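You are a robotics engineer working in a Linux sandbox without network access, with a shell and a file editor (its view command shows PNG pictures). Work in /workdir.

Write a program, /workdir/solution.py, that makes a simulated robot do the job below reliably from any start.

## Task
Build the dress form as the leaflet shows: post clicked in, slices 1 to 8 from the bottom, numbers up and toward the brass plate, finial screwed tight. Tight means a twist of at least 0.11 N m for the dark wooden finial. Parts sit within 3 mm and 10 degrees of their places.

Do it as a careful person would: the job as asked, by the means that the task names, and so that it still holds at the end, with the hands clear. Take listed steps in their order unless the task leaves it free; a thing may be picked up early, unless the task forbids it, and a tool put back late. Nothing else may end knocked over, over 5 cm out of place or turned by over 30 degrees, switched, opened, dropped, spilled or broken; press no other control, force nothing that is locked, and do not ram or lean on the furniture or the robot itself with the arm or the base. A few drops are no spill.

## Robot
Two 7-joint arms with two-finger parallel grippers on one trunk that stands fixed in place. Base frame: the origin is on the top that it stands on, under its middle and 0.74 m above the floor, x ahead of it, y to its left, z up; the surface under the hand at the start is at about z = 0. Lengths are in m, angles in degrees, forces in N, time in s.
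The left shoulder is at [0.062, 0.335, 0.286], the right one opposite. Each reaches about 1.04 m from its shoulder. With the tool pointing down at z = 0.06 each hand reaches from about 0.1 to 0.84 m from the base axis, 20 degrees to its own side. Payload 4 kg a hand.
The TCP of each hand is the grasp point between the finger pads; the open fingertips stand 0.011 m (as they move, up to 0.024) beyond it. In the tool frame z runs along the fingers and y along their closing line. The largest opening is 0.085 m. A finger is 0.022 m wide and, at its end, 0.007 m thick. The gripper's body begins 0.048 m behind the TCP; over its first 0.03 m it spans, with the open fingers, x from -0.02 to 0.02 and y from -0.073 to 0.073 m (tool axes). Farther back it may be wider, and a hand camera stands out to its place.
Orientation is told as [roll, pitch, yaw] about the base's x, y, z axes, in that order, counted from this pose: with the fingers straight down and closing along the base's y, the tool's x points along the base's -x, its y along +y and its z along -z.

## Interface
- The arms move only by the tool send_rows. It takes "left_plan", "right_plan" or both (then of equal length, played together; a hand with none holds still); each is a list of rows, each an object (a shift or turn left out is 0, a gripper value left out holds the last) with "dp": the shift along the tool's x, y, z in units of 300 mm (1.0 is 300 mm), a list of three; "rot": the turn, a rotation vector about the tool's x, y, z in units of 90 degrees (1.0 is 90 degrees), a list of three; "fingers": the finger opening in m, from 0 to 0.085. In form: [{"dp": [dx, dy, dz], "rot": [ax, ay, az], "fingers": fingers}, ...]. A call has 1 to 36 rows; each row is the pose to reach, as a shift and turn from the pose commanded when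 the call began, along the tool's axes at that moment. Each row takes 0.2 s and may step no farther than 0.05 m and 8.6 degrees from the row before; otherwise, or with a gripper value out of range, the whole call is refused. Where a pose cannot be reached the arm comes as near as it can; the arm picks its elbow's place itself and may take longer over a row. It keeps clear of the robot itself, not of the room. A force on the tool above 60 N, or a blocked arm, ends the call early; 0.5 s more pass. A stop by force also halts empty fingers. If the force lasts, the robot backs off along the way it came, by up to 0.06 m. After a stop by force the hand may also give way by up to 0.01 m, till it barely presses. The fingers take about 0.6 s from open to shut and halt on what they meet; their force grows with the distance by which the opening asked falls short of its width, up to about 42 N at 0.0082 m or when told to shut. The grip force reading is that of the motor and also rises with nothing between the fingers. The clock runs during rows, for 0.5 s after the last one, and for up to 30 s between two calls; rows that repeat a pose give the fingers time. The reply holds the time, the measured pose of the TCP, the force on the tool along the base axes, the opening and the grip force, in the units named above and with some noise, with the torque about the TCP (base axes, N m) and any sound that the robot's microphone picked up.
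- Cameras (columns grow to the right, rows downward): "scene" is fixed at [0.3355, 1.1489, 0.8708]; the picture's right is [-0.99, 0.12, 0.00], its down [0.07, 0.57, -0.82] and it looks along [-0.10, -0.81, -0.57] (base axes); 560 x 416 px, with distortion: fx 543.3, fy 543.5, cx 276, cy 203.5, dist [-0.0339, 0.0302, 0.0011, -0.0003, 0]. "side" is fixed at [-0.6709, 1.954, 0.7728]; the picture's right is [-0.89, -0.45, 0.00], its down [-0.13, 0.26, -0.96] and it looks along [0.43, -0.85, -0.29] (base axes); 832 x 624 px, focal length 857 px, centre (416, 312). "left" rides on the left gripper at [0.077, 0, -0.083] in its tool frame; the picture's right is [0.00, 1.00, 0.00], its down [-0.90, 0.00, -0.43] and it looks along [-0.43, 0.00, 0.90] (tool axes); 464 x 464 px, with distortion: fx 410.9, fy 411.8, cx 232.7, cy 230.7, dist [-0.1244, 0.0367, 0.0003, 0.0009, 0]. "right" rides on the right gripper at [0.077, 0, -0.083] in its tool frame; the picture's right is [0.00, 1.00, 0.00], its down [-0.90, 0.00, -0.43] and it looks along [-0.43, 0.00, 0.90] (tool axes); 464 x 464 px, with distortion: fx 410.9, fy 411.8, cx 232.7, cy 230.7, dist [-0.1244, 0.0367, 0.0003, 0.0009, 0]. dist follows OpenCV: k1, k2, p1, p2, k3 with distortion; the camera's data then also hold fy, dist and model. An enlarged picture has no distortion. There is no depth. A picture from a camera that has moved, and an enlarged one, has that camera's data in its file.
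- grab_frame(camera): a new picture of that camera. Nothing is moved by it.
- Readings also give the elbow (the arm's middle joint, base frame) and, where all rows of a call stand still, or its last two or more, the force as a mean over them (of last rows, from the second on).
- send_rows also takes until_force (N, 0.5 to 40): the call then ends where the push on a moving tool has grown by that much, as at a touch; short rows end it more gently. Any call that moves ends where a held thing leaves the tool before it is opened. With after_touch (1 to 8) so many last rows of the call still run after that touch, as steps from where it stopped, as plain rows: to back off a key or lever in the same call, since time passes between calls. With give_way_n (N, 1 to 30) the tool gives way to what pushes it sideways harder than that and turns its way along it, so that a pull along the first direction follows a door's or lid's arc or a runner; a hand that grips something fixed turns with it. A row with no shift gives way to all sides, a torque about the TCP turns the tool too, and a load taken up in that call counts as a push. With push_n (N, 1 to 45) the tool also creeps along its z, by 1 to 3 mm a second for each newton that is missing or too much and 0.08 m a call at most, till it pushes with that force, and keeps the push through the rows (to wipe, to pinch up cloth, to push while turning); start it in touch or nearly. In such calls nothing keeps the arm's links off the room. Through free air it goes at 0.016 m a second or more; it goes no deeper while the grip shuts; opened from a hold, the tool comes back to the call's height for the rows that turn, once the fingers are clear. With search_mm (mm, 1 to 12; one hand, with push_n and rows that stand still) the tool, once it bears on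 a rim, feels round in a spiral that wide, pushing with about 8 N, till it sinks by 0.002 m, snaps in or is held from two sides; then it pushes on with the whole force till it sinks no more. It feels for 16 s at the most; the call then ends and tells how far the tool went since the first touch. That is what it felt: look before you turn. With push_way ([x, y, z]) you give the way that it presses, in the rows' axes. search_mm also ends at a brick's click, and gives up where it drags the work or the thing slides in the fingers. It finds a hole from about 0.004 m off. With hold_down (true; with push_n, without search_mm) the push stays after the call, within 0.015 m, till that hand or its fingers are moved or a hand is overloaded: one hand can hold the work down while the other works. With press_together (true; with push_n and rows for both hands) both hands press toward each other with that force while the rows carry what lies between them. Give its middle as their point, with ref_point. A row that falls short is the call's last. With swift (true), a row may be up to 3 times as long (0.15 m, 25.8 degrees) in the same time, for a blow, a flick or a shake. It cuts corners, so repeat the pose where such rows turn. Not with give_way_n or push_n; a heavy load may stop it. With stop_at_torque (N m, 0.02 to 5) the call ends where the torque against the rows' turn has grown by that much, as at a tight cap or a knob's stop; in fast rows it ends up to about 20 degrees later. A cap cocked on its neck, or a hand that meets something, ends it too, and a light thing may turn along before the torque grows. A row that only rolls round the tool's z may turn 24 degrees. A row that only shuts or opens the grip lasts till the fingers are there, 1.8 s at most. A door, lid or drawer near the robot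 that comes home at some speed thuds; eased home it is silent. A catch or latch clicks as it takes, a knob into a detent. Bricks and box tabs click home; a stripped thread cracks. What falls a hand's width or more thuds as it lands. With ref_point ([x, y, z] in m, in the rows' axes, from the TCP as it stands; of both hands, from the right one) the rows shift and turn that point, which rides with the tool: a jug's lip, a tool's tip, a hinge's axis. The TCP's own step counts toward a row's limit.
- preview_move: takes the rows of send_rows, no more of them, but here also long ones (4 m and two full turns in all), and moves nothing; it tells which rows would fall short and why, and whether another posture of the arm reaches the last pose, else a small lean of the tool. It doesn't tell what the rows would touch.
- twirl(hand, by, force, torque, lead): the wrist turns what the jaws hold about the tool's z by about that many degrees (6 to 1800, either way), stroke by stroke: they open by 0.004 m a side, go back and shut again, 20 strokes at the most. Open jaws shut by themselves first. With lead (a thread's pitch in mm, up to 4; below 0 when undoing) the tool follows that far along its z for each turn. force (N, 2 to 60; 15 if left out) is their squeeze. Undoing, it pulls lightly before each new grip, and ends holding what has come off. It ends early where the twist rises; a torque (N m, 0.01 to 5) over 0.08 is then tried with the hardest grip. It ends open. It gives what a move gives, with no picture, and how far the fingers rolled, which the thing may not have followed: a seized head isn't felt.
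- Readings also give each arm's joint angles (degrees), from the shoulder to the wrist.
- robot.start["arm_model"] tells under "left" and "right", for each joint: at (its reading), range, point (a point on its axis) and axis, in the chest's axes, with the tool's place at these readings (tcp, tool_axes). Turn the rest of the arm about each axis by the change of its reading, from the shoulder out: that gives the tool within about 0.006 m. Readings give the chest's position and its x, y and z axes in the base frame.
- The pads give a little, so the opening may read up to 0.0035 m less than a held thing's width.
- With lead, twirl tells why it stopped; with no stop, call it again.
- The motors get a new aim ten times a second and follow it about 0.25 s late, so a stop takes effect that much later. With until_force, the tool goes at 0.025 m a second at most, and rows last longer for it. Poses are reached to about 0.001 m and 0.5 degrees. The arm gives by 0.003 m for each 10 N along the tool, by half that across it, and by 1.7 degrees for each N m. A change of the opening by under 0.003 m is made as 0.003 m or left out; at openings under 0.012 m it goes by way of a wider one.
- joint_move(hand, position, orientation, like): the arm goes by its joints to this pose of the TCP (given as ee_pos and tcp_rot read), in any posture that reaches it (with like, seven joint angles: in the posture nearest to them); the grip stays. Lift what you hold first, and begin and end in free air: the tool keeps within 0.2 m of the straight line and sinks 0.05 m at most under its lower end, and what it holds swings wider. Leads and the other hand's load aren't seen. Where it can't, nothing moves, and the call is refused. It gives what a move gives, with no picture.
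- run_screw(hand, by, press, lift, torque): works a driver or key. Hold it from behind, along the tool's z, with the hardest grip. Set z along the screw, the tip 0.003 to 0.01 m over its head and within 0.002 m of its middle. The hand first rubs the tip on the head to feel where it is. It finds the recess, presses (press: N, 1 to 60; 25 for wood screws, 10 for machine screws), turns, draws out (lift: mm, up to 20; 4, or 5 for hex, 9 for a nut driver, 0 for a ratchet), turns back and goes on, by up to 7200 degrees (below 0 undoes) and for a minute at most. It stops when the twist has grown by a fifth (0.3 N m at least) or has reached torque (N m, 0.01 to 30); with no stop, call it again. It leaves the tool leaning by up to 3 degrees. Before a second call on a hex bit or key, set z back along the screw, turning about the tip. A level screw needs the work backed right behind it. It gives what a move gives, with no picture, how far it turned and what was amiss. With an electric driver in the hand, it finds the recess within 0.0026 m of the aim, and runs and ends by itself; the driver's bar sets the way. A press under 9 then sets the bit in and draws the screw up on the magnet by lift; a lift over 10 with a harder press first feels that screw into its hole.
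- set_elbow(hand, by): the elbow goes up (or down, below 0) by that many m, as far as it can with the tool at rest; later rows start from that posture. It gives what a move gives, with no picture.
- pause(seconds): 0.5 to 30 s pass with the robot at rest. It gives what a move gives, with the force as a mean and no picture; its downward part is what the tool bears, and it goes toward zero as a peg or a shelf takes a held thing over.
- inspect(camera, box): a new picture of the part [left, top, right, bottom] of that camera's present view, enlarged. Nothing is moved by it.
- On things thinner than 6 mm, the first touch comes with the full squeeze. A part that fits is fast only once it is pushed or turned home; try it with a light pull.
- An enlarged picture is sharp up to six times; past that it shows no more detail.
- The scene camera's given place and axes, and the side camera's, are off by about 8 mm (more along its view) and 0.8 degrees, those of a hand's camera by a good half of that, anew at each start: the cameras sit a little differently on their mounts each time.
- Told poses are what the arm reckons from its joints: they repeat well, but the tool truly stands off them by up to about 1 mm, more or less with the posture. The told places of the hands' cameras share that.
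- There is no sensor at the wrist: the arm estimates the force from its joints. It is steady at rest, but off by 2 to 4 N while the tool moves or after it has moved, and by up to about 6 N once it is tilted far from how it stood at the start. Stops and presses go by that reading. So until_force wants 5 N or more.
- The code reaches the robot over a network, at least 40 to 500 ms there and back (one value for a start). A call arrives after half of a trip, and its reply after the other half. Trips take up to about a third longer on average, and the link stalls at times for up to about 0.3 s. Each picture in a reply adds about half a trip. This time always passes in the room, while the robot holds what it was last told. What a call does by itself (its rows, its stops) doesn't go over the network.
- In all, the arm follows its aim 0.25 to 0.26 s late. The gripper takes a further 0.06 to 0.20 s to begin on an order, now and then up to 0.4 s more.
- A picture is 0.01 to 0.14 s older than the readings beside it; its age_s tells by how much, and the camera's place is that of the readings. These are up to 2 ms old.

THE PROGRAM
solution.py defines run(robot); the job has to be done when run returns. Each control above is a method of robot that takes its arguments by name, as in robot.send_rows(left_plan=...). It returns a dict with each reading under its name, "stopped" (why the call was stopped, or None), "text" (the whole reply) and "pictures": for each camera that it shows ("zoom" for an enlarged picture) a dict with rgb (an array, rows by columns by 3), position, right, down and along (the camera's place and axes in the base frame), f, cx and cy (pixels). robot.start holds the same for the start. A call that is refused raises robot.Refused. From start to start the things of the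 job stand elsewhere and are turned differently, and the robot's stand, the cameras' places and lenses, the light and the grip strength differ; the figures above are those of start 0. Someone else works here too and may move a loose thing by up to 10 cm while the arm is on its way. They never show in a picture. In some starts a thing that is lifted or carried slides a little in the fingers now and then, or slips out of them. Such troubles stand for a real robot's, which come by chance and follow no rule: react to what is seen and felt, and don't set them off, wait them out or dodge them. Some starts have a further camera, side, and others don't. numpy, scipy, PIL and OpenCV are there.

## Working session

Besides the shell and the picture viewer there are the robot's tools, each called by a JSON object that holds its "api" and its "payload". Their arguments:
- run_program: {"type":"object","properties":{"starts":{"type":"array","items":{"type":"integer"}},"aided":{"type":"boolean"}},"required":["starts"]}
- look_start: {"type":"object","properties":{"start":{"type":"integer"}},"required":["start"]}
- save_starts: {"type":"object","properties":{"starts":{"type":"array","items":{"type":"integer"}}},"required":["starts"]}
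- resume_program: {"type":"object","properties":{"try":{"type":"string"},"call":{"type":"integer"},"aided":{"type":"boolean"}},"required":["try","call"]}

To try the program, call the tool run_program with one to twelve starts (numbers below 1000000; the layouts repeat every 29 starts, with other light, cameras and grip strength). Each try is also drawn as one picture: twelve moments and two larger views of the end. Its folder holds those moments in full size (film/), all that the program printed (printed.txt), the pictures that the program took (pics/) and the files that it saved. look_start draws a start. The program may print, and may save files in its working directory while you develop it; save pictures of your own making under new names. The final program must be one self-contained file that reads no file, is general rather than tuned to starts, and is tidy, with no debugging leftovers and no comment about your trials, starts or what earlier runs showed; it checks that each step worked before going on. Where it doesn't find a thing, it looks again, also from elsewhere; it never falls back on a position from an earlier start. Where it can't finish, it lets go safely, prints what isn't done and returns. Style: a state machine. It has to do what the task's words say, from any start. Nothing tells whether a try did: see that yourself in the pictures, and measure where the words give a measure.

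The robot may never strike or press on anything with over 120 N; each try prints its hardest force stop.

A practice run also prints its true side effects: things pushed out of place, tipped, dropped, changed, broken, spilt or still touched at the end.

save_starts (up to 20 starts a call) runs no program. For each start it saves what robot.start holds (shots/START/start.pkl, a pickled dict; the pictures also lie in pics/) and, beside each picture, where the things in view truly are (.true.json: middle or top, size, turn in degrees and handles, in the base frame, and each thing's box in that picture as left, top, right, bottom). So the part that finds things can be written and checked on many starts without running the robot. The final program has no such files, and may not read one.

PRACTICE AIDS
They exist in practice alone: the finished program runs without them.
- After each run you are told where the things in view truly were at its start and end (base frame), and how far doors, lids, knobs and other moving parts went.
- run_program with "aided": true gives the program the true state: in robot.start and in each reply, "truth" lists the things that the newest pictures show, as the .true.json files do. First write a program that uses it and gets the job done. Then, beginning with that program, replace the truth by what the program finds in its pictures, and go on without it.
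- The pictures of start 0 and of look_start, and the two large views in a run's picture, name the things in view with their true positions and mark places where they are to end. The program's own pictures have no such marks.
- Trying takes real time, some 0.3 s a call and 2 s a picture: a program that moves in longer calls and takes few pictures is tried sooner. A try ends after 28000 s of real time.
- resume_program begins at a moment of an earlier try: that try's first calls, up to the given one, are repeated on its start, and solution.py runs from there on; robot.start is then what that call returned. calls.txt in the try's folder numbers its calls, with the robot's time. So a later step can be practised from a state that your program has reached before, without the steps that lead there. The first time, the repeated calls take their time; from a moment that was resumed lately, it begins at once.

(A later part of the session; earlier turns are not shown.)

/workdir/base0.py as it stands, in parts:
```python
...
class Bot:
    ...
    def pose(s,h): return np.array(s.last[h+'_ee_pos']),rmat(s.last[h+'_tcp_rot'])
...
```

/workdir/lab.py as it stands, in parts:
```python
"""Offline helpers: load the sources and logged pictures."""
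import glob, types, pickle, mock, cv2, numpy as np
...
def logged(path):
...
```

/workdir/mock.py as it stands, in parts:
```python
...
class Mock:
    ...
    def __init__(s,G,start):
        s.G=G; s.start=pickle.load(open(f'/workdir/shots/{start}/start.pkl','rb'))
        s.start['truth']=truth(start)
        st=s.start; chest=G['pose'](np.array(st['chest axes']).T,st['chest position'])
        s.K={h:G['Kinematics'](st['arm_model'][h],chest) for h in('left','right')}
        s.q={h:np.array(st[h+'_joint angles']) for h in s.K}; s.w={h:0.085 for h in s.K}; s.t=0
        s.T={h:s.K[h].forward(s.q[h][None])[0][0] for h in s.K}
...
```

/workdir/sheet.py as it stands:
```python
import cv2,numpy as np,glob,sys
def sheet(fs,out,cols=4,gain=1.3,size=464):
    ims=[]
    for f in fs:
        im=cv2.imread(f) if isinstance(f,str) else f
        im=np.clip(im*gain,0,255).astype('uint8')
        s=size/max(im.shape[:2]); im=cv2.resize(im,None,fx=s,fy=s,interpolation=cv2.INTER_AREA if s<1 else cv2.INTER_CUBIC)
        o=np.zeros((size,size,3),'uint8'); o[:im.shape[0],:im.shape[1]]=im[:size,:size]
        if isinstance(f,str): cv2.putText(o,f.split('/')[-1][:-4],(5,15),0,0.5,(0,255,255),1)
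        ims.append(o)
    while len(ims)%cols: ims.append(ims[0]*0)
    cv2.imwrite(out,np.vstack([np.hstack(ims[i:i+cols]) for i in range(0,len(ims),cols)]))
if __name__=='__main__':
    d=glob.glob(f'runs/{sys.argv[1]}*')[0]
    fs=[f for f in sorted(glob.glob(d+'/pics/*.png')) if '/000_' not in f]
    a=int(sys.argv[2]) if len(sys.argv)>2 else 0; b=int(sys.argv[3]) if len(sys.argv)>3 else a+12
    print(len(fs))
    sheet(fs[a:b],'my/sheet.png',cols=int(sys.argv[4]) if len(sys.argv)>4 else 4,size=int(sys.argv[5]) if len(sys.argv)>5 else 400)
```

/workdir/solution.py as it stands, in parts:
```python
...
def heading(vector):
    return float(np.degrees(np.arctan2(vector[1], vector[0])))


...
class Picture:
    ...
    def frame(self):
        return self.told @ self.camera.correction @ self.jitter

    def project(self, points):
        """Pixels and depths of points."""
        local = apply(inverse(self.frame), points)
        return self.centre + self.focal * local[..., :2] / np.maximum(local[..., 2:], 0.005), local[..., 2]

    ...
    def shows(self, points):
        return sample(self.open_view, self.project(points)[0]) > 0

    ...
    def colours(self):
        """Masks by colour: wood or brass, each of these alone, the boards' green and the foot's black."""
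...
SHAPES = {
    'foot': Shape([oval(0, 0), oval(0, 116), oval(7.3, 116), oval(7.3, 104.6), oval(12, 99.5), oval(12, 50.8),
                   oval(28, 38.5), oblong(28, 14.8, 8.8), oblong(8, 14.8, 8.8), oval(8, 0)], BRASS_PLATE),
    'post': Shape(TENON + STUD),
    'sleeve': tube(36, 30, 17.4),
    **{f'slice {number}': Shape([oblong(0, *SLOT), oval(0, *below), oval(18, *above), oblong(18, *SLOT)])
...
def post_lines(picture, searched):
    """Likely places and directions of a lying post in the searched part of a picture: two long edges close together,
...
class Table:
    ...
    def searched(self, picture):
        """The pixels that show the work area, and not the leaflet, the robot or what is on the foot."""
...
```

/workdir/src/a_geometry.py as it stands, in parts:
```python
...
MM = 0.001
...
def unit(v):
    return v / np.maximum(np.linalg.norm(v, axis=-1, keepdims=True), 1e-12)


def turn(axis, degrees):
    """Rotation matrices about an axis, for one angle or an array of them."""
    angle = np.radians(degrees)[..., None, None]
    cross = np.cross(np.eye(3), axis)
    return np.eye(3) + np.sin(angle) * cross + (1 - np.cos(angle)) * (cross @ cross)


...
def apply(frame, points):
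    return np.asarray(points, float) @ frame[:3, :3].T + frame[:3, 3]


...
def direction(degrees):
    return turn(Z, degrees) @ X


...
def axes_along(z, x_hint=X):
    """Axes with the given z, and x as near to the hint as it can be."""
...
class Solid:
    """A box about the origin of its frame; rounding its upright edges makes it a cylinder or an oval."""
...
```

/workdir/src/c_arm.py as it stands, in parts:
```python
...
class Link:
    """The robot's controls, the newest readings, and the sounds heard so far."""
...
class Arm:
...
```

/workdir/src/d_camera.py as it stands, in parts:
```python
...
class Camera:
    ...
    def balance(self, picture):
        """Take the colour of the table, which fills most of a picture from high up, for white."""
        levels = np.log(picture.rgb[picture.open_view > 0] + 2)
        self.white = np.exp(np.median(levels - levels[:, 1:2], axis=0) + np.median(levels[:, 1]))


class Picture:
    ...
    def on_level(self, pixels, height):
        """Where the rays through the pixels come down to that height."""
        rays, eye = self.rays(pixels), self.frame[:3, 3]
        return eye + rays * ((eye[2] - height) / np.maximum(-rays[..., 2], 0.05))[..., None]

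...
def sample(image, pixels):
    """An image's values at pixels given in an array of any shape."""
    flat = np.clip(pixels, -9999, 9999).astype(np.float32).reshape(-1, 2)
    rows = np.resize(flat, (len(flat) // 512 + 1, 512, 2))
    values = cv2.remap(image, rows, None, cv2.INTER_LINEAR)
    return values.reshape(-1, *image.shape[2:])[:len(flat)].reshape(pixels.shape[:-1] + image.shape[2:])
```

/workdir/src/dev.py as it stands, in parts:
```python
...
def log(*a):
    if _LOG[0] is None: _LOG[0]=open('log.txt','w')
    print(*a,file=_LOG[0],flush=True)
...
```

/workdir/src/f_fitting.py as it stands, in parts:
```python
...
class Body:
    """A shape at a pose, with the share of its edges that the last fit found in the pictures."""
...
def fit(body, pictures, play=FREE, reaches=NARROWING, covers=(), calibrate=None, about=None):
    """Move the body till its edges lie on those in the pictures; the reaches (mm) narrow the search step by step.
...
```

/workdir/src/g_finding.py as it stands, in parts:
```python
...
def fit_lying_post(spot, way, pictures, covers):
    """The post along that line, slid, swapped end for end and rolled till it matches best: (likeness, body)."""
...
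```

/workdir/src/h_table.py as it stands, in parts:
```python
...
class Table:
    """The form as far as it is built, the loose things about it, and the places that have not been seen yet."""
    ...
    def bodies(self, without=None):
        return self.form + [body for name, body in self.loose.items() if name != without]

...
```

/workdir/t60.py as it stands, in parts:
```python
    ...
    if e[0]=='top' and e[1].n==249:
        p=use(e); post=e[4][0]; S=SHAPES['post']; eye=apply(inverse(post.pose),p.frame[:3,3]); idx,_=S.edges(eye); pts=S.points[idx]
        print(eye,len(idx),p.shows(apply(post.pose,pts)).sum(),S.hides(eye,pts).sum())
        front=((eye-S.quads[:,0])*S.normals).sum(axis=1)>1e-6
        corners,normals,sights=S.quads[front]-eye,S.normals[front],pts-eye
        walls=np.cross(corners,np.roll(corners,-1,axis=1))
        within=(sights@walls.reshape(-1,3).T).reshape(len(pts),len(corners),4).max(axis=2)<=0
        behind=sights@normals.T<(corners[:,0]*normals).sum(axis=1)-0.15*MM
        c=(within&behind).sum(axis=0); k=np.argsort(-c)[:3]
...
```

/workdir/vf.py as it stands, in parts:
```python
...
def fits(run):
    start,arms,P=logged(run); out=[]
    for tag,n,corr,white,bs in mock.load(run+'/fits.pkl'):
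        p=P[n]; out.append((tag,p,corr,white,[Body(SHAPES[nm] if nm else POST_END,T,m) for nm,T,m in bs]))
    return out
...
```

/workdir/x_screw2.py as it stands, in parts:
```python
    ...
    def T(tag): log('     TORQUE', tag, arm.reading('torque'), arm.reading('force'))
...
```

```bash
cd /workdir && cp final_v2.py solution.py && ls -la runs/043_start211 | grep pkl; cat > t65.py <<'EOF'
from lab import *
import io
def job_of(run,k=0):
    S=mock.load(f'runs/{run}/snaps.pkl')
    class U(pickle.Unpickler):
        def persistent_load(s,p): return {'shape':lambda:SHAPES[p[1]],'class':lambda:globals()[p[1]],'robot':lambda:None,'zeros':lambda:np.zeros(p[1],np.uint8)}[p[0]]()
    return U(io.BytesIO(S[k][3])).load()
def load(run,k=0):
    job=job_of(run,k); start,arms,P=logged('runs/'+run)
    for a in job.crew.arms: arms[a.name].camera.correction,arms[a.name].camera.white=a.camera.correction,a.camera.white
    return job,P
if __name__=='__main__':
    job,P=load('043_start211'); T=job.table; true=np.array([0.509,0.451,0.01]); ims=[]
    for p in P:
        if p.focal<900 and p.shows(true) and p.camera.arm.name=='left' and p.frame[2,3]>0.4:
            s=T.searched(p); L=post_lines(p,s)
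            print(p.n,round(p.focal),p.rgb.shape,p.camera.white,[(a[:2].round(3).tolist(),round(heading(w))) for a,w in L])
            im=p.raw[...,::-1].copy(); im[~s]//=2; im[p.colours['warm']]=(0,0,255)
            for a,w in L: q=np.int32(p.project(np.array([a-0.12*w,a+0.12*w]))[0]); cv2.line(im,q[0],q[1],(255,0,0),1)
            ims.append(im)
    sheet(ims[:6],'my/sheet.png',cols=3,size=500,gain=1)
EOF
python t65.py
```

```text
-rw-r--r--   1 agent agent 30277773 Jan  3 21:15 log.pkl
-rw-r--r--   1 agent agent    33150 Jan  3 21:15 snaps.pkl
34 381 (464, 464, 3) [184.6501 184.2928 175.8216] [([0.533, 0.084], 90), ([0.528, 0.253], -90), ([0.314, 0.025], 18), ([0.347, 0.154], -162)]
41 381 (464, 464, 3) [184.6501 184.2928 175.8216] [([0.292, 0.437], -176), ([0.53, 0.403], 99), ([0.609, 0.366], -146), ([0.421, 0.443], -179)]
64 381 (464, 464, 3) [184.6501 184.2928 175.8216] [([0.334, 0.075], 78), ([0.336, 0.07], 68), ([0.244, 0.496], -129), ([0.347, 0.154], -162)]
65 381 (464, 464, 3) [184.6501 184.2928 175.8216] [([0.528, 0.427], 102), ([0.322, -0.011], 0), ([0.52, 0.454], 99), ([0.291, 0.437], -176)]
88 381 (464, 464, 3) [184.6501 184.2928 175.8216] [([0.521, 0.451], 99), ([0.533, 0.399], 102), ([0.431, 0.441], -179), ([0.498, 0.292], 93)]
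89 381 (464, 464, 3) [184.6501 184.2928 175.8216] [([0.529, 0.194], 96), ([0.406, 0.447], -179), ([0.528, 0.243], -92), ([0.371, 0.446], 2)]
```

View /workdir/my/sheet.png

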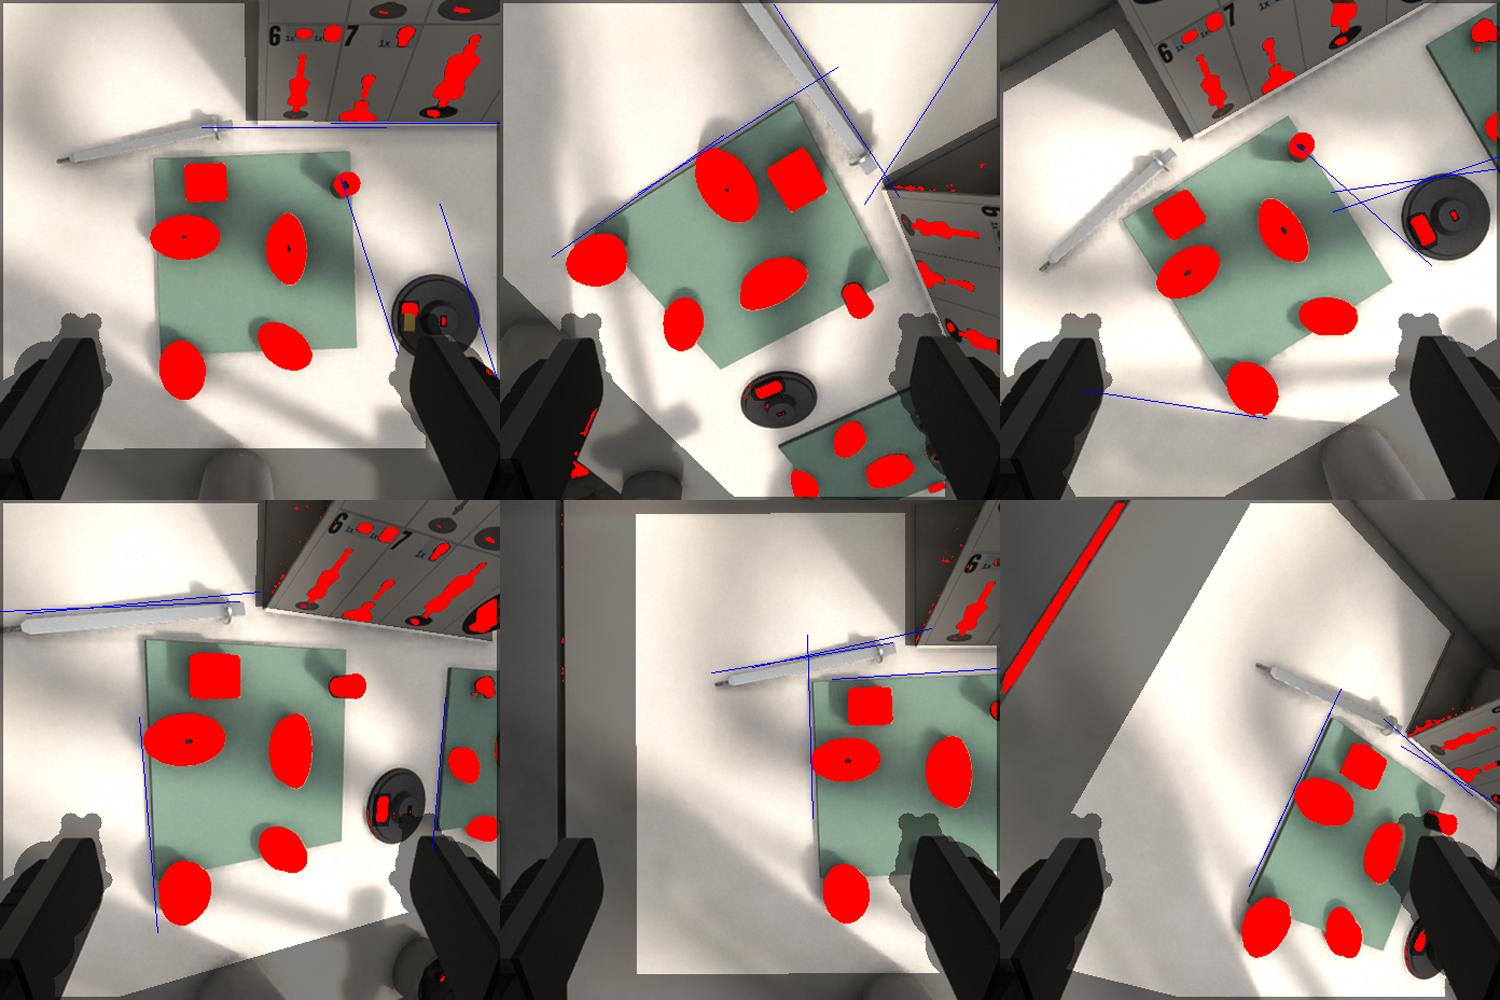

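```bash
cd /workdir && cat > t66.py <<'EOF'
from t65 import *
job,P=load('043_start211'); T=job.table; true=np.array([0.509,0.451,0.014]); ims=[]
for n in (34,64,88,65):
    p=P[n]; c=np.int32(p.project(true)[0]); x0,y0=max(c[0]-110,0),max(c[1]-70,0)
    im=p.raw[...,::-1].copy(); m=im.copy(); m[p.colours['green']]=(0,255,0)
    ims.append(np.vstack([cv2.resize(i[y0:y0+140,x0:x0+220],None,fx=2,fy=2,interpolation=cv2.INTER_CUBIC) for i in (im,m)]))
    line=true+np.arange(-20,21,2.5)[:,None]*MM*direction(10)
    print(n,sample(p.rgb,p.project(line)[0]).mean(axis=1).round().astype(int), sample(p.rgb,p.project(true)[0]))
cv2.imwrite('my/sheet.png',np.hstack(ims))
for pics in ([P[34],P[41]],[P[64],P[65]],[P[88],P[89]]):
    r,b=fit_lying_post(true,direction(100),pics,T.bodies()); print('from truth',round(r,2),round(b.match,2),b.middle,b.pose[:3,2])
    for p in pics:
        for s,w in post_lines(p,T.searched(p)):
            if np.linalg.norm(s-true)<0.07: r,b=fit_lying_post(s,w,pics,T.bodies()); print('   from',s,round(r,2),round(b.match,2),b.middle,b.pose[:3,2])
EOF
python t66.py
```

```text
34 [186 185 182 174 166 167 164 163 163 162 156 150 157 178 207 234 242] [163.6503 163.3732 161.2272]
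64 [230 224 217 208 204 195 182 179 177 175 173 169 175 193 226 249 254] [178.1636 177.5973 175.3381]
88 [202 206 205 203 203 194 190 184 183 182 180 162 146 151 166 197 225] [182.8854 183.2693 183.4088]
65 [177 187 204 214 205 207 208 202 198 197 196 175 143 156 166 184 239] [198.0203 198.2642 199.2006]
from truth 0.44 0.68 [0.5097 0.4504 0.0115] [-0.1813  0.982  -0.0533]
   from [0.53   0.4033 0.014 ] 0.19 0.42 [0.5322 0.3967 0.0126] [-0.1792  0.9805 -0.0813]
from truth 0.44 0.67 [0.5108 0.45   0.0101] [-0.1834  0.9816 -0.053 ]
   from [0.5276 0.4273 0.014 ] 0.17 0.42 [0.5323 0.3992 0.0135] [-0.1792  0.9799 -0.0873]
   from [0.5201 0.4538 0.014 ] 0.17 0.43 [0.531  0.4064 0.0122] [-0.1764  0.979  -0.1016]
from truth 0.43 0.65 [0.5108 0.4488 0.011 ] [-0.1896  0.981  -0.0412]
   from [0.5208 0.4509 0.014 ] 0.18 0.43 [0.5301 0.4059 0.0189] [-0.1926  0.9796 -0.0574]
   from [0.5327 0.3989 0.014 ] 0.17 0.4 [0.5302 0.4051 0.0137] [-0.1906  0.9804 -0.0509]
```

View /workdir/my/sheet.png

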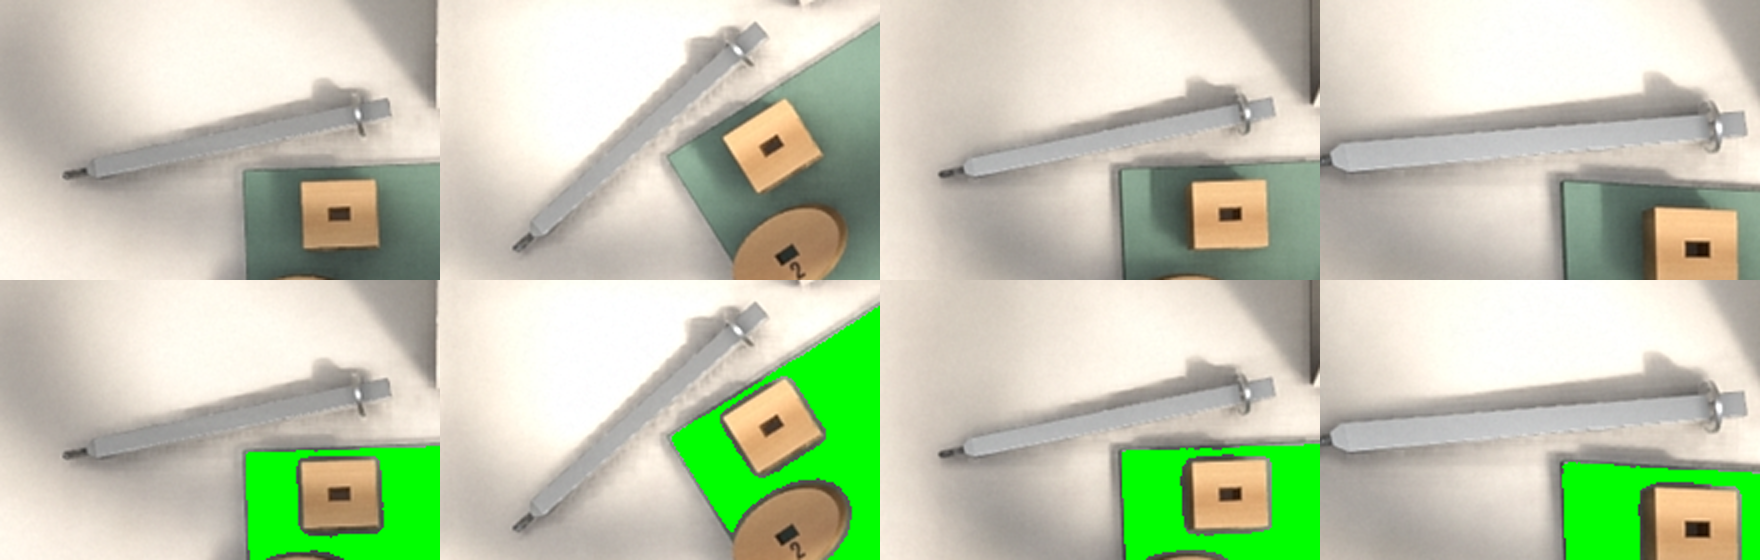

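```bash
cd /workdir && ls runs/*/log.pkl | wc -l; ls runs/*/log.pkl | cut -d/ -f2 | tr '\n' ' '; echo; ls runs/*/snaps.pkl | cut -d/ -f2 | tr '\n' ' '; echo; ls shots | tr '\n' ' '; ls shots/3 shots/3/pics; python -c "
import json;d=json.load(open('shots/3/pics/000_left.true.json'));print(str(d)[:900])"; nproc
```

```text
66
006_start0 007_start1 007_start10 007_start11 007_start12 007_start2 007_start3 007_start4 007_start5 007_start6 007_start7 007_start8 007_start9 008_start1 008_start16 008_start17 008_start3 008_start8 008_start9 009_start0 009_start17 009_start26 009_start28 009_start3 009_start8 010_start17 010_start26 010_start28 011_start19 011_start9 012_start19 012_start9 013_start19 013_start9 014_start19 014_start9 015_start19 016_start19 017_start121 019_start156 019_start157 019_start158 019_start160 019_start161 020_start156 021_start156 022_start160 024_start160 024_start163 025_start167 025_start169 025_start170 025_start171 025_start172 025_start173 026_start164 027_start164 028_start164 029_start164 030_start164 031_start171 032_start164 033_start164 036_start175 039_start187 043_start211 
017_start116 017_start121 017_start127 017_start133 017_start142 017_start144 018_start146 018_start147 018_start148 018_start149 018_start150 018_start151 018_start152 018_start153 019_start154 019_start155 019_start156 019_start157 019_start158 019_start159 019_start160 019_start161 019_start162 019_start163 021_start156 025_start164 025_start165 025_start166 025_start167 025_start168 025_start169 025_start170 025_start171 025_start172 025_start173 026_start164 027_start164 029_start164 033_start164 036_start175 036_start188 036_start190 037_start186 037_start187 037_start188 037_start190 038_start186 038_start187 038_start188 038_start190 039_start187 043_start211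 
0 1 10 11 12 13 14 15 16 17 18 19 2 20 21 22 23 24 25 26 27 28 29 3 30 31 4 5 58 59 6 7 8 9 shots/3:
pics
start.pkl

shots/3/pics:
000_left.json
000_left.png
000_left.true.json
000_right.json
000_right.png
000_right.true.json
000_scene.json
000_scene.png
000_scene.true.json
000_side.json
000_side.png
000_side.true.json
{'time_s': 0.0, 'things': [{'name': 'dress form foot', 'centre': [0.315, -0.22, 0.014], 'size': [0.116, 0.116, 0.028], 'yaw': -90.0, 'tilt': 0, 'foot_top_z': [0.0, 0.028]}, {'name': 'long dark sleeve', 'centre': [0.503, 0.106, 0.022], 'size': [0.03, 0.03, 0.036], 'yaw': -36.0, 'tilt': 19, 'foot_top_z': [-0.002, 0.046], 'box': [255, 72, 295, 125]}, {'name': 'dress form slice', 'centre': [0.225, -0.505, 0.017], 'size': [0.09, 0.058, 0.018], 'yaw': -34.0, 'tilt': 11, 'foot_top_z': [-0.003, 0.036]}, {'name': 'dress form slice', 'centre': [0.361, 0.058, 0.017], 'size': [0.09, 0.058, 0.018], 'yaw': 90.0, 'tilt': 0, 'foot_top_z': [0.008, 0.026]}, {'name': 'dress form slice', 'centre': [0.245, -0.096, 0.017], 'size': [0.08, 0.052, 0.018], 'yaw': -36.0, 'tilt': 0, 'foot_top_z': [0.008, 0.026]}, {'name': 'dress form slice', 'centre': [0.332, -0.395, 0.017], 'size': [0.066, 0.046, 0.018], 'yaw': 13
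2
```

{"api": "save_starts", "payload": {"starts": [1000,1001,1002,1003,1004,1005,1006,1007,1008,1009,1010,1011,1012,1013,1014,1015,1016,1017,1018,1019]}}

```text
shots/1000: start.pkl, pics/000_scene.true.json, pics/000_right.true.json, pics/000_left.true.json, pics/000_side.true.json
shots/1001: start.pkl, pics/000_scene.true.json, pics/000_right.true.json, pics/000_left.true.json, pics/000_side.true.json
shots/1002: start.pkl, pics/000_scene.true.json, pics/000_right.true.json, pics/000_left.true.json, pics/000_side.true.json
shots/1003: start.pkl, pics/000_scene.true.json, pics/000_right.true.json, pics/000_left.true.json, pics/000_side.true.json
shots/1004: start.pkl, pics/000_scene.true.json, pics/000_right.true.json, pics/000_left.true.json, pics/000_side.true.json
shots/1005: start.pkl, pics/000_scene.true.json, pics/000_right.true.json, pics/000_left.true.json, pics/000_side.true.json
shots/1006: start.pkl, pics/000_scene.true.json, pics/000_right.true.json, pics/000_left.true.json, pics/000_side.true.json
shots/1007: start.pkl, pics/000_scene.true.json, pics/000_right.true.json, pics/000_left.true.json, pics/000_side.true.json
shots/1008: start.pkl, pics/000_scene.true.json, pics/000_right.true.json, pics/000_left.true.json, pics/000_side.true.json
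shots/1009: start.pkl, pics/000_scene.true.json, pics/000_right.true.json, pics/000_left.true.json, pics/000_side.true.json
shots/1010: start.pkl, pics/000_scene.true.json, pics/000_right.true.json, pics/000_left.true.json, pics/000_side.true.json
shots/1011: start.pkl, pics/000_scene.true.json, pics/000_right.true.json, pics/000_left.true.json, pics/000_side.true.json
shots/1012: start.pkl, pics/000_scene.true.json, pics/000_right.true.json, pics/000_left.true.json, pics/000_side.true.json
shots/1013: start.pkl, pics/000_scene.true.json, pics/000_right.true.json, pics/000_left.true.json, pics/000_side.true.json
shots/1014: start.pkl, pics/000_scene.true.json, pics/000_right.true.json, pics/000_left.true.json, pics/000_side.true.json
shots/1015: start.pkl, pics/000_scene.true.json, pics/000_right.true.json, pics/000_left.true.json, pics/000_side.true.json
shots/1016: start.pkl, pics/000_scene.true.json, pics/000_right.true.json, pics/000_left.true.json, pics/000_side.true.json
shots/1017: start.pkl, pics/000_scene.true.json, pics/000_right.true.json, pics/000_left.true.json, pics/000_side.true.json
shots/1018: start.pkl, pics/000_scene.true.json, pics/000_right.true.json, pics/000_left.true.json, pics/000_side.true.json
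shots/1019: start.pkl, pics/000_scene.true.json, pics/000_right.true.json, pics/000_left.true.json, pics/000_side.true.json
```

```bash
cd /workdir && cat > t67.py <<'EOF'
"""Collect pictures of lying posts, with reference poses."""
from lab import *
import json, os
def truth(st):
    th={}
    for f in glob.glob(f'shots/{st if os.path.exists(f"shots/{st}") else st%29}/pics/*.true.json'):
        th.update({t['name']:t for t in json.load(open(f))['things']})
    return th
def table_of(th):
    T=Table(); f=th['dress form foot']; T.foot=Body(SHAPES['foot'],pose(turn(Z,f['yaw']),(*f['centre'][:2],0))); T.middle=f['centre'][1]
    l=th.get('dress form leaflet',{'centre':[0.623,T.middle,0.133]})
    T.leaflet=Solid(pose(place=(l['centre'][0]+0.11,l['centre'][1],0)),(0.2,0.24,0.02)); return T
def slim(p):
    q=Picture.__new__(Picture); q.__dict__.update({k:v for k,v in p.__dict__.items() if k!='colours'})
    q.camera=types.SimpleNamespace(correction=p.camera.correction,white=p.camera.white); return q.__dict__
def ref(th,pics):
    t=th['flat metal post']; c=np.array(t['centre'])
    if c[2]>0.05: return None
    best=max((fit_lying_post(c+o*direction(t['yaw']+a+90),direction(t['yaw']+a),pics,[]) for a in (0,90) for o in (0,-.005,.005)),key=lambda e:e[0])
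    return best
out=[]; seen=set()
for run in sorted(glob.glob('runs/*/log.pkl'),reverse=True):
    run=run[:-8]; st=int(run.split('start')[1])
    if st in seen: continue
    try:
        start,arms,P=logged(run)
        if start['t']>1: continue
        if st==211:
            import t65; job=t65.job_of(run[5:]); c=job.crew.left.camera; arms['left'].camera.correction,arms['left'].camera.white=c.correction,c.white
        else:
            e=[e for e in mock.load(run+'/fits.pkl') if P[e[1]].camera.arm.name=='left'][0]; arms['left'].camera.correction,arms['left'].camera.white=e[2],e[3]
        th=truth(st); T=table_of(th)
        full=[p for p in P if p.camera.arm.name=='left' and p.focal<400]
        aim=lambda p:p.on_level(p.centre,0)
        k=[i for i,p in enumerate(full) if np.linalg.norm(aim(p)[:2]-(0.37,T.middle+0.24))<0.05][0]; pics=full[k:k+2]
        r=ref(th,pics)
    except Exception as x: print(run,'skip',repr(x)[:50]); continue
    seen.add(st)
    if r: out.append((f'run{st}',[slim(p) for p in pics],[T.searched(p) for p in pics],r[0],r[1].pose)); print(run,round(r[0],2),(r[1].middle-th['flat metal post']['centre']).round(3),flush=True)
for d in sorted(glob.glob('shots/*')):
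    st=int(d.split('/')[1]); th=truth(st)
    if 'flat metal post' not in th or 'dress form foot' not in th: continue
    start=pickle.load(open(d+'/start.pkl','rb')); arm=Arm(Link(types.SimpleNamespace(start=start)),'left'); z=dict(start['pictures']['left'])
    K=np.array([[z['f'],0,z['cx']],[0,z.get('fy',z['f']),z['cy']],[0,0,1]]); K2=np.array([[z['f'],0,z['cx']],[0,z['f'],z['cy']],[0,0,1]])
    z['rgb']=cv2.undistort(np.asarray(z['rgb']),K,np.array(z['dist']),None,K2); p=Picture(z,arm.camera,0.085); p.raw=z['rgb']
    lv=np.log(p.rgb[p.open_view>0]+2); lv=lv[(np.abs(lv[:,0]-lv[:,1])<0.12)&(lv[:,1]>np.median(lv[:,1])-0.2)]; arm.camera.white=np.exp(np.median(lv-lv[:,1:2],axis=0)+np.median(lv[:,1]))
    if not p.shows(np.array(th['flat metal post']['centre'])): continue
    r=ref(th,[p])
    if r and p.shows(apply(r[1].pose,[(0,0,0.015),(0,0,0.22)])).all():
        out.append((f'shot{st}',[slim(p)],[table_of(th).searched(p)],r[0],r[1].pose)); print(d,round(r[0],2),(r[1].middle-th['flat metal post']['centre']).round(3),flush=True)
for i in range(0,len(out),8):
    for e in out[i:i+8]:
        for q in e[1]: q.pop('rgb')
    pickle.dump(out[i:i+8],open(f'my/posts{i//8}.pkl','wb'))
EOF
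timeout 560 python t67.py > my/t67.txt 2>&1; grep -v skip my/t67.txt | sed 's/runs\/[0-9]*_//' | tr '\n' ';' | sed 's/  */ /g'; grep -c skip my/t67.txt
```

```text
start211 0.46 [ 0.001 -0.001 0. ];start175 0.14 [-0.005 -0.045 -0.001];start173 0.53 [ 0.002 -0. -0.001];start172 0.59 [0.001 0. 0.001];start170 0.09 [ 0.011 -0.017 -0. ];start169 0.1 [-0.042 -0.023 -0.003];start167 0.15 [0.001 0.02 0.002];start163 0.06 [ 0.038 0.035 -0.007];start160 0.12 [ 0.002 -0.007 0. ];start161 0.46 [ 0.001 -0.002 -0. ];start158 0.1 [-0.005 -0.028 -0.003];start157 0.38 [0.003 0. 0.002];start156 0.15 [-0.038 -0.027 -0.003];start121 0.12 [ 0.001 -0. 0.002];start9 0.14 [-0.002 -0.053 0.003];start19 0.49 [-0.001 -0.001 0. ];shots/1001 0.09 [-0.005 0.006 -0.001];shots/1002 0.35 [ 0.001 -0.005 -0.002];shots/1003 0.14 [ 0.009 0.052 -0.006];shots/1004 0.03 [ 0.046 -0.036 0.002];shots/1005 0.2 [0.001 0.059 0.004];shots/1006 0.1 [ 0.007 -0.019 0.001];shots/1007 0.63 [-0.006 -0.001 -0.001];shots/1008 0.06 [ 0.026 0.012 -0.002];shots/1011 0.09 [ 0.008 -0.011 -0.001];shots/1014 0.52 [ 0.001 -0.002 -0.004];shots/1016 0.13 [-0.002 0.057 -0.008];shots/1017 0.31 [-0.002 0.001 0.001];shots/1018 0.08 [ 0.01 -0.029 0.002];shots/12 0.12 [-0.008 0.013 0.002];shots/13 0.02 [ 0.049 -0.006 0.006];shots/15 0.09 [ 0.004 -0.007 0.001];shots/16 0.33 [ 0.001 -0.001 -0.003];shots/18 0.03 [0.031 0.038 0.001];shots/19 0.26 [ 0.001 0.052 -0.008];shots/2 0.26 [-0.001 -0.003 -0.001];shots/20 0.06 [ 0.018 -0.047 -0. ];shots/21 0.48 [-0.004 0.002 -0.001];shots/22 0.12 [ 0.04 0.008 -0. ];shots/25 0.12 [ 0.005 -0.009 -0. ];shots/28 0.52 [-0.003 -0. 0. ];shots/3 0.06 [0.011 0.003 0.001];shots/31 0.41 [-0.001 0. 0. ];shots/5 0.09 [-0.009 -0.003 0. ];shots/6 0.04 [ 0.026 0.05 -0.003];shots/8 0.35 [-0.003 0.004 -0.002];shots/9 0.07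 [ 0. -0.053 0.002];39
```

```bash
cd /workdir && grep skip my/t67.txt | cut -d' ' -f3- | cut -c1-30 | sort | uniq -c; python - <<'EOF'
s=open('t67.py').read()
s=s.replace("""    best=max((fit_lying_post(c+o*direction(t['yaw']+a+90),direction(t['yaw']+a),pics,[]) for a in (0,90) for o in (0,-.005,.005)),key=lambda e:e[0])
""","""    S=SHAPES['post']
    def m(a):
        ax=axes_along(direction(a),Z); return fit(Body(S,pose(ax,c-ax@S.middle)),pics[:1],(.004,.004,1e-5,.01,.01,1),(3,1.5,1)).match
    A=sorted(np.arange(0,180,3.),key=m)[-3:]
    best=max((fit_lying_post(c,direction(a),pics,[]) for a in A),key=lambda e:e[0]-(np.linalg.norm(e[1].middle-c)>0.011))
    if np.linalg.norm(best[1].middle-c)>0.011: print('NOREF',round(best[0],2)); return None
""")
s=s.replace("""        else:
            e=[e""","""        elif not os.path.exists(run+'/fits.pkl'):
            arms['left'].camera.balance([p for p in P if p.camera.arm.name=='left' and p.focal<400][0])
        else:
            e=[e""")
open('t67.py','w').write(s)
EOF
rm -f my/posts*.pkl; timeout 575 python t67.py > my/t67.txt 2>&1; grep -v skip my/t67.txt | sed -E 's/runs\/[0-9]*_//; s/ \[.*//' | tr '\n' ';' | sed 's/  */ /g'; grep -c skip my/t67.txt; ls -la my/posts*
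```

```text
     26 FileNotFoundError(2, 'No such 
     12 KeyError('left')
      1 KeyError('right')
start211 0.46;start175 0.51;start173 0.53;start172 0.54;start170 0.43;start169 0.48;start167 0.52;start163 0.52;start160 0.5;start161 0.46;start158 0.53;start157 0.52;start156 0.5;start121 0.49;start9 0.57;start19 0.54;start28 0.53;start17 0.58;start16 0.62;NOREF 0.08;NOREF 0.08;shots/1001 0.48;shots/1002 0.2;NOREF 0.16;shots/1004 0.64;NOREF 0.23;shots/1006 0.23;shots/1007 0.63;shots/1011 0.46;NOREF 0.08;shots/1014 0.51;NOREF 0.05;shots/1017 0.32;shots/12 0.39;NOREF 0.18;NOREF 0.06;shots/15 0.19;shots/16 0.33;shots/18 0.68;NOREF 0.26;shots/2 0.26;shots/20 0.47;shots/21 0.48;NOREF 0.15;shots/25 0.36;shots/28 0.52;NOREF 0.1;shots/31 0.44;shots/5 0.27;NOREF 0.09;shots/6 0.27;NOREF 0.1;shots/8 0.33;NOREF 0.26;31
-rw-r--r-- 1 agent agent 17239259 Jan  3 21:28 my/posts0.pkl
-rw-r--r-- 1 agent agent 17239256 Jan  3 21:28 my/posts1.pkl
-rw-r--r-- 1 agent agent 10775515 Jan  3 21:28 my/posts2.pkl
-rw-r--r-- 1 agent agent  8621040 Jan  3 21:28 my/posts3.pkl
-rw-r--r-- 1 agent agent  8621032 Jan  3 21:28 my/posts4.pkl
```

```bash
cd /workdir && cat > t68.py <<'EOF'
from lab import *
def samples():
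    for f in sorted(glob.glob('my/posts*.pkl')):
        for name,ps,masks,r,T in pickle.load(open(f,'rb')):
            pics=[]
            for d in ps:
                p=Picture.__new__(Picture); p.__dict__.update(d); p.rgb=cv2.GaussianBlur(np.float32(p.raw),(0,0),0.9); pics.append(p)
            yield name,pics,masks,Body(SHAPES['post'],T)
def lines2(picture, searched, hue=0, knee=0.2, knee2=0.2, floor=0.05, hue2=0):
    cell, size = 1.25 * MM, 600
    red,green,blue=np.moveaxis(np.log(picture.rgb+12),2,0)
    light=np.dstack([np.log(picture.rgb.mean(axis=2) + 12), red-blue])
    plain = np.float32(searched & ~picture.colours['warm'] & ~picture.colours['green'])
    middle = picture.on_level(picture.centre, 0.014)
    corners = size * np.array([(0, 0), (1, 0), (1, 1), (0, 1)], np.float32)
    found = []
    for angle in np.arange(0, 180, 1.5):
        frame = pose(turn(Z, angle), middle)
        spots = apply(frame, cell * np.pad(corners - size / 2, ((0, 0), (0, 1))))
        warp = cv2.getPerspectiveTransform(np.float32(picture.project(spots)[0]), corners)
        level, free = (cv2.warpPerspective(image, warp, (size, size)) for image in (light, plain))
        a = cv2.blur(cv2.Sobel(level, -1, 0, 1), (9, 1)); along=np.hypot(a[...,0],hue*a[...,1])
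        a = cv2.blur(cv2.Sobel(level, -1, 1, 0), (1, 3)); across=np.hypot(a[...,0],hue2*a[...,1])
        lines, flanks = cv2.blur(along / (along + knee), (150, 1)), cv2.blur(across / (across + knee2), (5, 3))
        bar = np.max([np.minimum(np.roll(lines, half, 0), np.roll(lines, -half, 0)) for half in (3, 4, 5, 6)], axis=0)
        bar *= cv2.blur(free, (170, 3)) ** 2
        collar = np.minimum(np.roll(flanks, 9, 0), np.roll(flanks, -9, 0))
        for way in (1, -1):
            _, score, _, pixel = cv2.minMaxLoc(bar * (floor + np.roll(collar, 78 * way, 1)))
            found.append((score, apply(frame, np.append(cell * (np.array(pixel) - size / 2), 0)), way * frame[:3, 0]))
    best = []
    for score, spot, way in sorted(found, key=lambda entry: -entry[0]):
        if len(best) < 30 and all(np.linalg.norm(spot - s) > 0.008 or way @ w < 0.99 for _, s, w in best):
            best.append((score, spot, way))
    return best
def rank(L,ref):
    ax=unit(ref.pose[:3,2]*(1,1,0)); sd=np.cross(Z,ax)
    for i,(sc,s,w) in enumerate(L):
        if abs(w@ax)>0.998 and abs((s-ref.middle)@sd)<0.0055 and abs((s-ref.middle)@ax)<0.055: return f'{i:2d}/{sc:.3f}/{L[0 if i else 4][0]:.3f}'
    return ' -/  -  /%.3f'%L[0][0]
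if __name__=='__main__':
    import sys
    V=eval(sys.argv[1])
    for name,pics,masks,ref in samples():
        for p,m in zip(pics,masks):
            if p.shows(apply(ref.pose,[(0,0,0.015),(0,0,0.2)])).all():
                R=[rank(lines2(p,m,**v),ref) for v in V]
                if any(not r.startswith(' 0') for r in R): print(name.ljust(9),' | '.join(R),flush=True)
EOF
time timeout 570 python t68.py "[{},dict(hue=3),dict(hue=5,hue2=3),dict(hue=3,knee=0.1)]"
```

```text
run211    26/0.214/0.381 |  1/0.345/0.397 |  1/0.404/0.413 |  6/0.423/0.476
run211     9/0.328/0.432 |  0/0.538/0.384 |  0/0.571/0.455 |  0/0.596/0.492
run170    10/0.282/0.382 | 13/0.297/0.402 | 16/0.330/0.448 |  -/  -  /0.522
run167     2/0.331/0.445 |  1/0.403/0.503 |  1/0.473/0.600 |  1/0.486/0.581
run160     0/0.354/0.314 |  1/0.356/0.370 |  2/0.377/0.410 |  9/0.380/0.458
run161     -/  -  /0.315 |  9/0.282/0.340 |  0/0.394/0.354 |  0/0.431/0.376
run158     0/0.358/0.265 |  1/0.375/0.426 |  0/0.467/0.375 |  -/  -  /0.508
run157     2/0.350/0.360 |  2/0.355/0.401 |  3/0.413/0.448 |  2/0.405/0.486
run157     0/0.427/0.341 |  0/0.437/0.389 |  0/0.472/0.450 |  5/0.473/0.538
run156     1/0.379/0.436 |  1/0.397/0.466 |  0/0.515/0.367 |  2/0.435/0.536
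run17      0/0.485/0.342 |  1/0.527/0.537 |  0/0.675/0.506 |  1/0.569/0.609
shot1001   0/0.465/0.322 |  0/0.469/0.363 |  1/0.493/0.515 |  0/0.513/0.454
shot1007  28/0.184/0.474 |  -/  -  /0.509 |  -/  -  /0.584 |  -/  -  /0.587
shot1014   1/0.472/0.557 |  1/0.473/0.558 |  1/0.504/0.562 |  1/0.505/0.681
shot1017  20/0.193/0.346 | 20/0.204/0.373 |  1/0.418/0.444 |  -/  -  /0.457
shot15     7/0.318/0.401 |  6/0.340/0.408 |  8/0.339/0.422 |  7/0.379/0.509
shot2      -/  -  /0.341 |  3/0.314/0.356 |  -/  -  /0.425 |  2/0.424/0.448
shot21     4/0.283/0.453 |  4/0.292/0.465 |  6/0.307/0.516 | 10/0.337/0.540
shot28     0/0.557/0.319 |  0/0.560/0.348 |  0/0.587/0.409 |  1/0.594/0.628
shot31     0/0.385/0.303 |  0/0.421/0.337 |  0/0.468/0.397 | 26/0.281/0.506
real	9m1.250s
user	9m23.360s
sys	1m9.448s
```

```bash
cd /workdir && cat > t69.py <<'EOF'
from t68 import *
import sys, multiprocessing as mp
cv2.setNumThreads(1)
def lines3(picture, searched, hue=3, knee=0.1, floor=0.3, run=15, kc=0.2):
    cell, size = 1.25 * MM, 600
    red,green,blue=np.moveaxis(np.log(picture.rgb+12),2,0)
    plain = searched & ~picture.colours['warm'] & ~picture.colours['green']
    layers=((red+green+blue)/3, hue*(red-blue), np.float32(plain))
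    middle = picture.on_level(picture.centre, 0.014)
    corners = size * np.array([(0, 0), (1, 0), (1, 1), (0, 1)], np.float32)
    found = []
    for angle in np.arange(0, 180, 1.5):
        frame = pose(turn(Z, angle), middle)
        spots = apply(frame, cell * np.pad(corners - size / 2, ((0, 0), (0, 1))))
        warp = cv2.getPerspectiveTransform(np.float32(picture.project(spots)[0]), corners)
        light, tint, free = (cv2.warpPerspective(image, warp, (size, size)) for image in layers)
        along = cv2.magnitude(*(cv2.blur(cv2.Sobel(l, -1, 0, 1), (run, 1)) for l in (light,tint)))
        crests = (along >= cv2.dilate(along, np.ones((3, 1)))) * along**2/(along**2+knee**2)
        lines = cv2.blur(cv2.dilate(crests, np.ones((3, 1))), (150, 1))
        across = np.abs(cv2.blur(cv2.Sobel(light, -1, 1, 0), (1, 3)))
        flanks = cv2.blur(across / (across + kc), (5, 3))
        bar = np.max([np.minimum(np.roll(lines, half, 0), np.roll(lines, -half, 0)) for half in (3, 4, 5, 6)], axis=0)
        bar *= cv2.blur(free, (170, 3)) ** 2
        collar = np.minimum(np.roll(flanks, 9, 0), np.roll(flanks, -9, 0))
        bar *= floor + np.maximum(np.roll(collar, 78, 1), np.roll(collar, -78, 1))
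        for _ in range(3):
            _, score, _, pixel = cv2.minMaxLoc(bar)
            found.append((score, apply(frame, np.append(cell * (np.array(pixel) - size / 2), 0)), frame[:3, 0]))
            cv2.ellipse(bar, pixel, (120, 6), 0, 0, 360, 0, -1)
    best = []
    for score, spot, way in sorted(found, key=lambda entry: -entry[0]):
        if len(best) < 30 and all(np.hypot((spot - s)@w/8, np.cross(spot - s, w)[2]) > 0.007 or abs(way @ w) < 0.99 for _, s, w in best):
            best.append((score, spot, way))
    return best
def work(e):
    name,pics,masks,ref=e; out=[]
    for p,m in zip(pics,masks):
        if p.shows(apply(ref.pose,[(0,0,0.015),(0,0,0.2)])).all():
            R=[rank(lines3(p,m,**v),ref) for v in V]
            if any(not r.startswith(' 0') for r in R) or name=='run211': print(name.ljust(9),' | '.join(R),flush=True)
def wi(i): work(S[i])
if __name__=='__main__':
    V=eval(sys.argv[1]); hard='run211 run170 run167 run160 run161 run157 run156 shot1007 shot1014 shot1017 shot15 shot2 shot21'.split()
    S=[e for e in samples() if len(sys.argv)>2 or e[0] in hard]
    with mp.get_context('fork').Pool(2) as pool: pool.map(wi,range(len(S)),1)
EOF
time timeout 570 python t69.py "[{},dict(floor=0.05),dict(knee=0.06),dict(hue=5),dict(hue=4,run=25,knee=0.07,floor=0.15)]"
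```

```text
run211     2/0.671/0.757 |  2/0.462/0.550 |  2/0.689/0.788 |  0/0.750/0.472 |  2/0.589/0.655
run170     1/0.538/0.733 | 19/0.223/0.550 |  -/  -  /0.828 |  1/0.532/0.742 |  1/0.435/0.712
run211     0/0.867/0.496 |  0/0.657/0.348 |  0/0.876/0.538 |  0/0.875/0.513 |  0/0.749/0.472
run160     0/0.641/0.348 |  1/0.407/0.430 |  1/0.643/0.688 |  0/0.641/0.417 |  1/0.502/0.546
run167     0/0.771/0.446 |  0/0.530/0.343 |  0/0.775/0.586 |  0/0.715/0.490 |  1/0.608/0.610
run160     0/0.651/0.382 |  0/0.445/0.283 |  0/0.653/0.446 |  0/0.651/0.403 |  1/0.529/0.594
run157     1/0.667/0.717 |  2/0.421/0.526 |  2/0.673/0.755 |  1/0.669/0.735 |  3/0.523/0.681
run157     0/0.695/0.436 |  0/0.468/0.339 |  0/0.699/0.521 |  1/0.672/0.677 |  1/0.561/0.617
run161     1/0.450/0.539 |  1/0.327/0.419 |  1/0.514/0.608 |  1/0.527/0.538 |  1/0.441/0.500
shot1007   1/0.627/0.835 |  1/0.483/0.618 |  2/0.634/0.865 |  2/0.630/0.848 |  2/0.547/0.771
shot1014   1/0.788/1.041 |  1/0.539/0.811 |  1/0.791/1.093 |  1/0.789/1.043 |  1/0.640/0.937
run156     1/0.597/0.668 |  -/  -  /0.520 |  1/0.600/0.680 |  0/0.665/0.400 |  -/  -  /0.632
shot1017   0/0.653/0.431 |  0/0.423/0.298 |  0/0.680/0.471 |  0/0.655/0.474 |  2/0.440/0.541
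shot15     5/0.366/0.689 |  5/0.258/0.515 |  -/  -  /0.746 |  5/0.366/0.705 |  -/  -  /0.644
shot2      2/0.533/0.706 |  3/0.342/0.509 |  3/0.566/0.784 |  2/0.555/0.701 |  4/0.422/0.625
shot21     1/0.568/0.582 |  1/0.428/0.448 |  1/0.571/0.650 |  1/0.569/0.601 |  1/0.487/0.562
real	1m53.812s
user	3m18.618s
sys	0m25.387s
```

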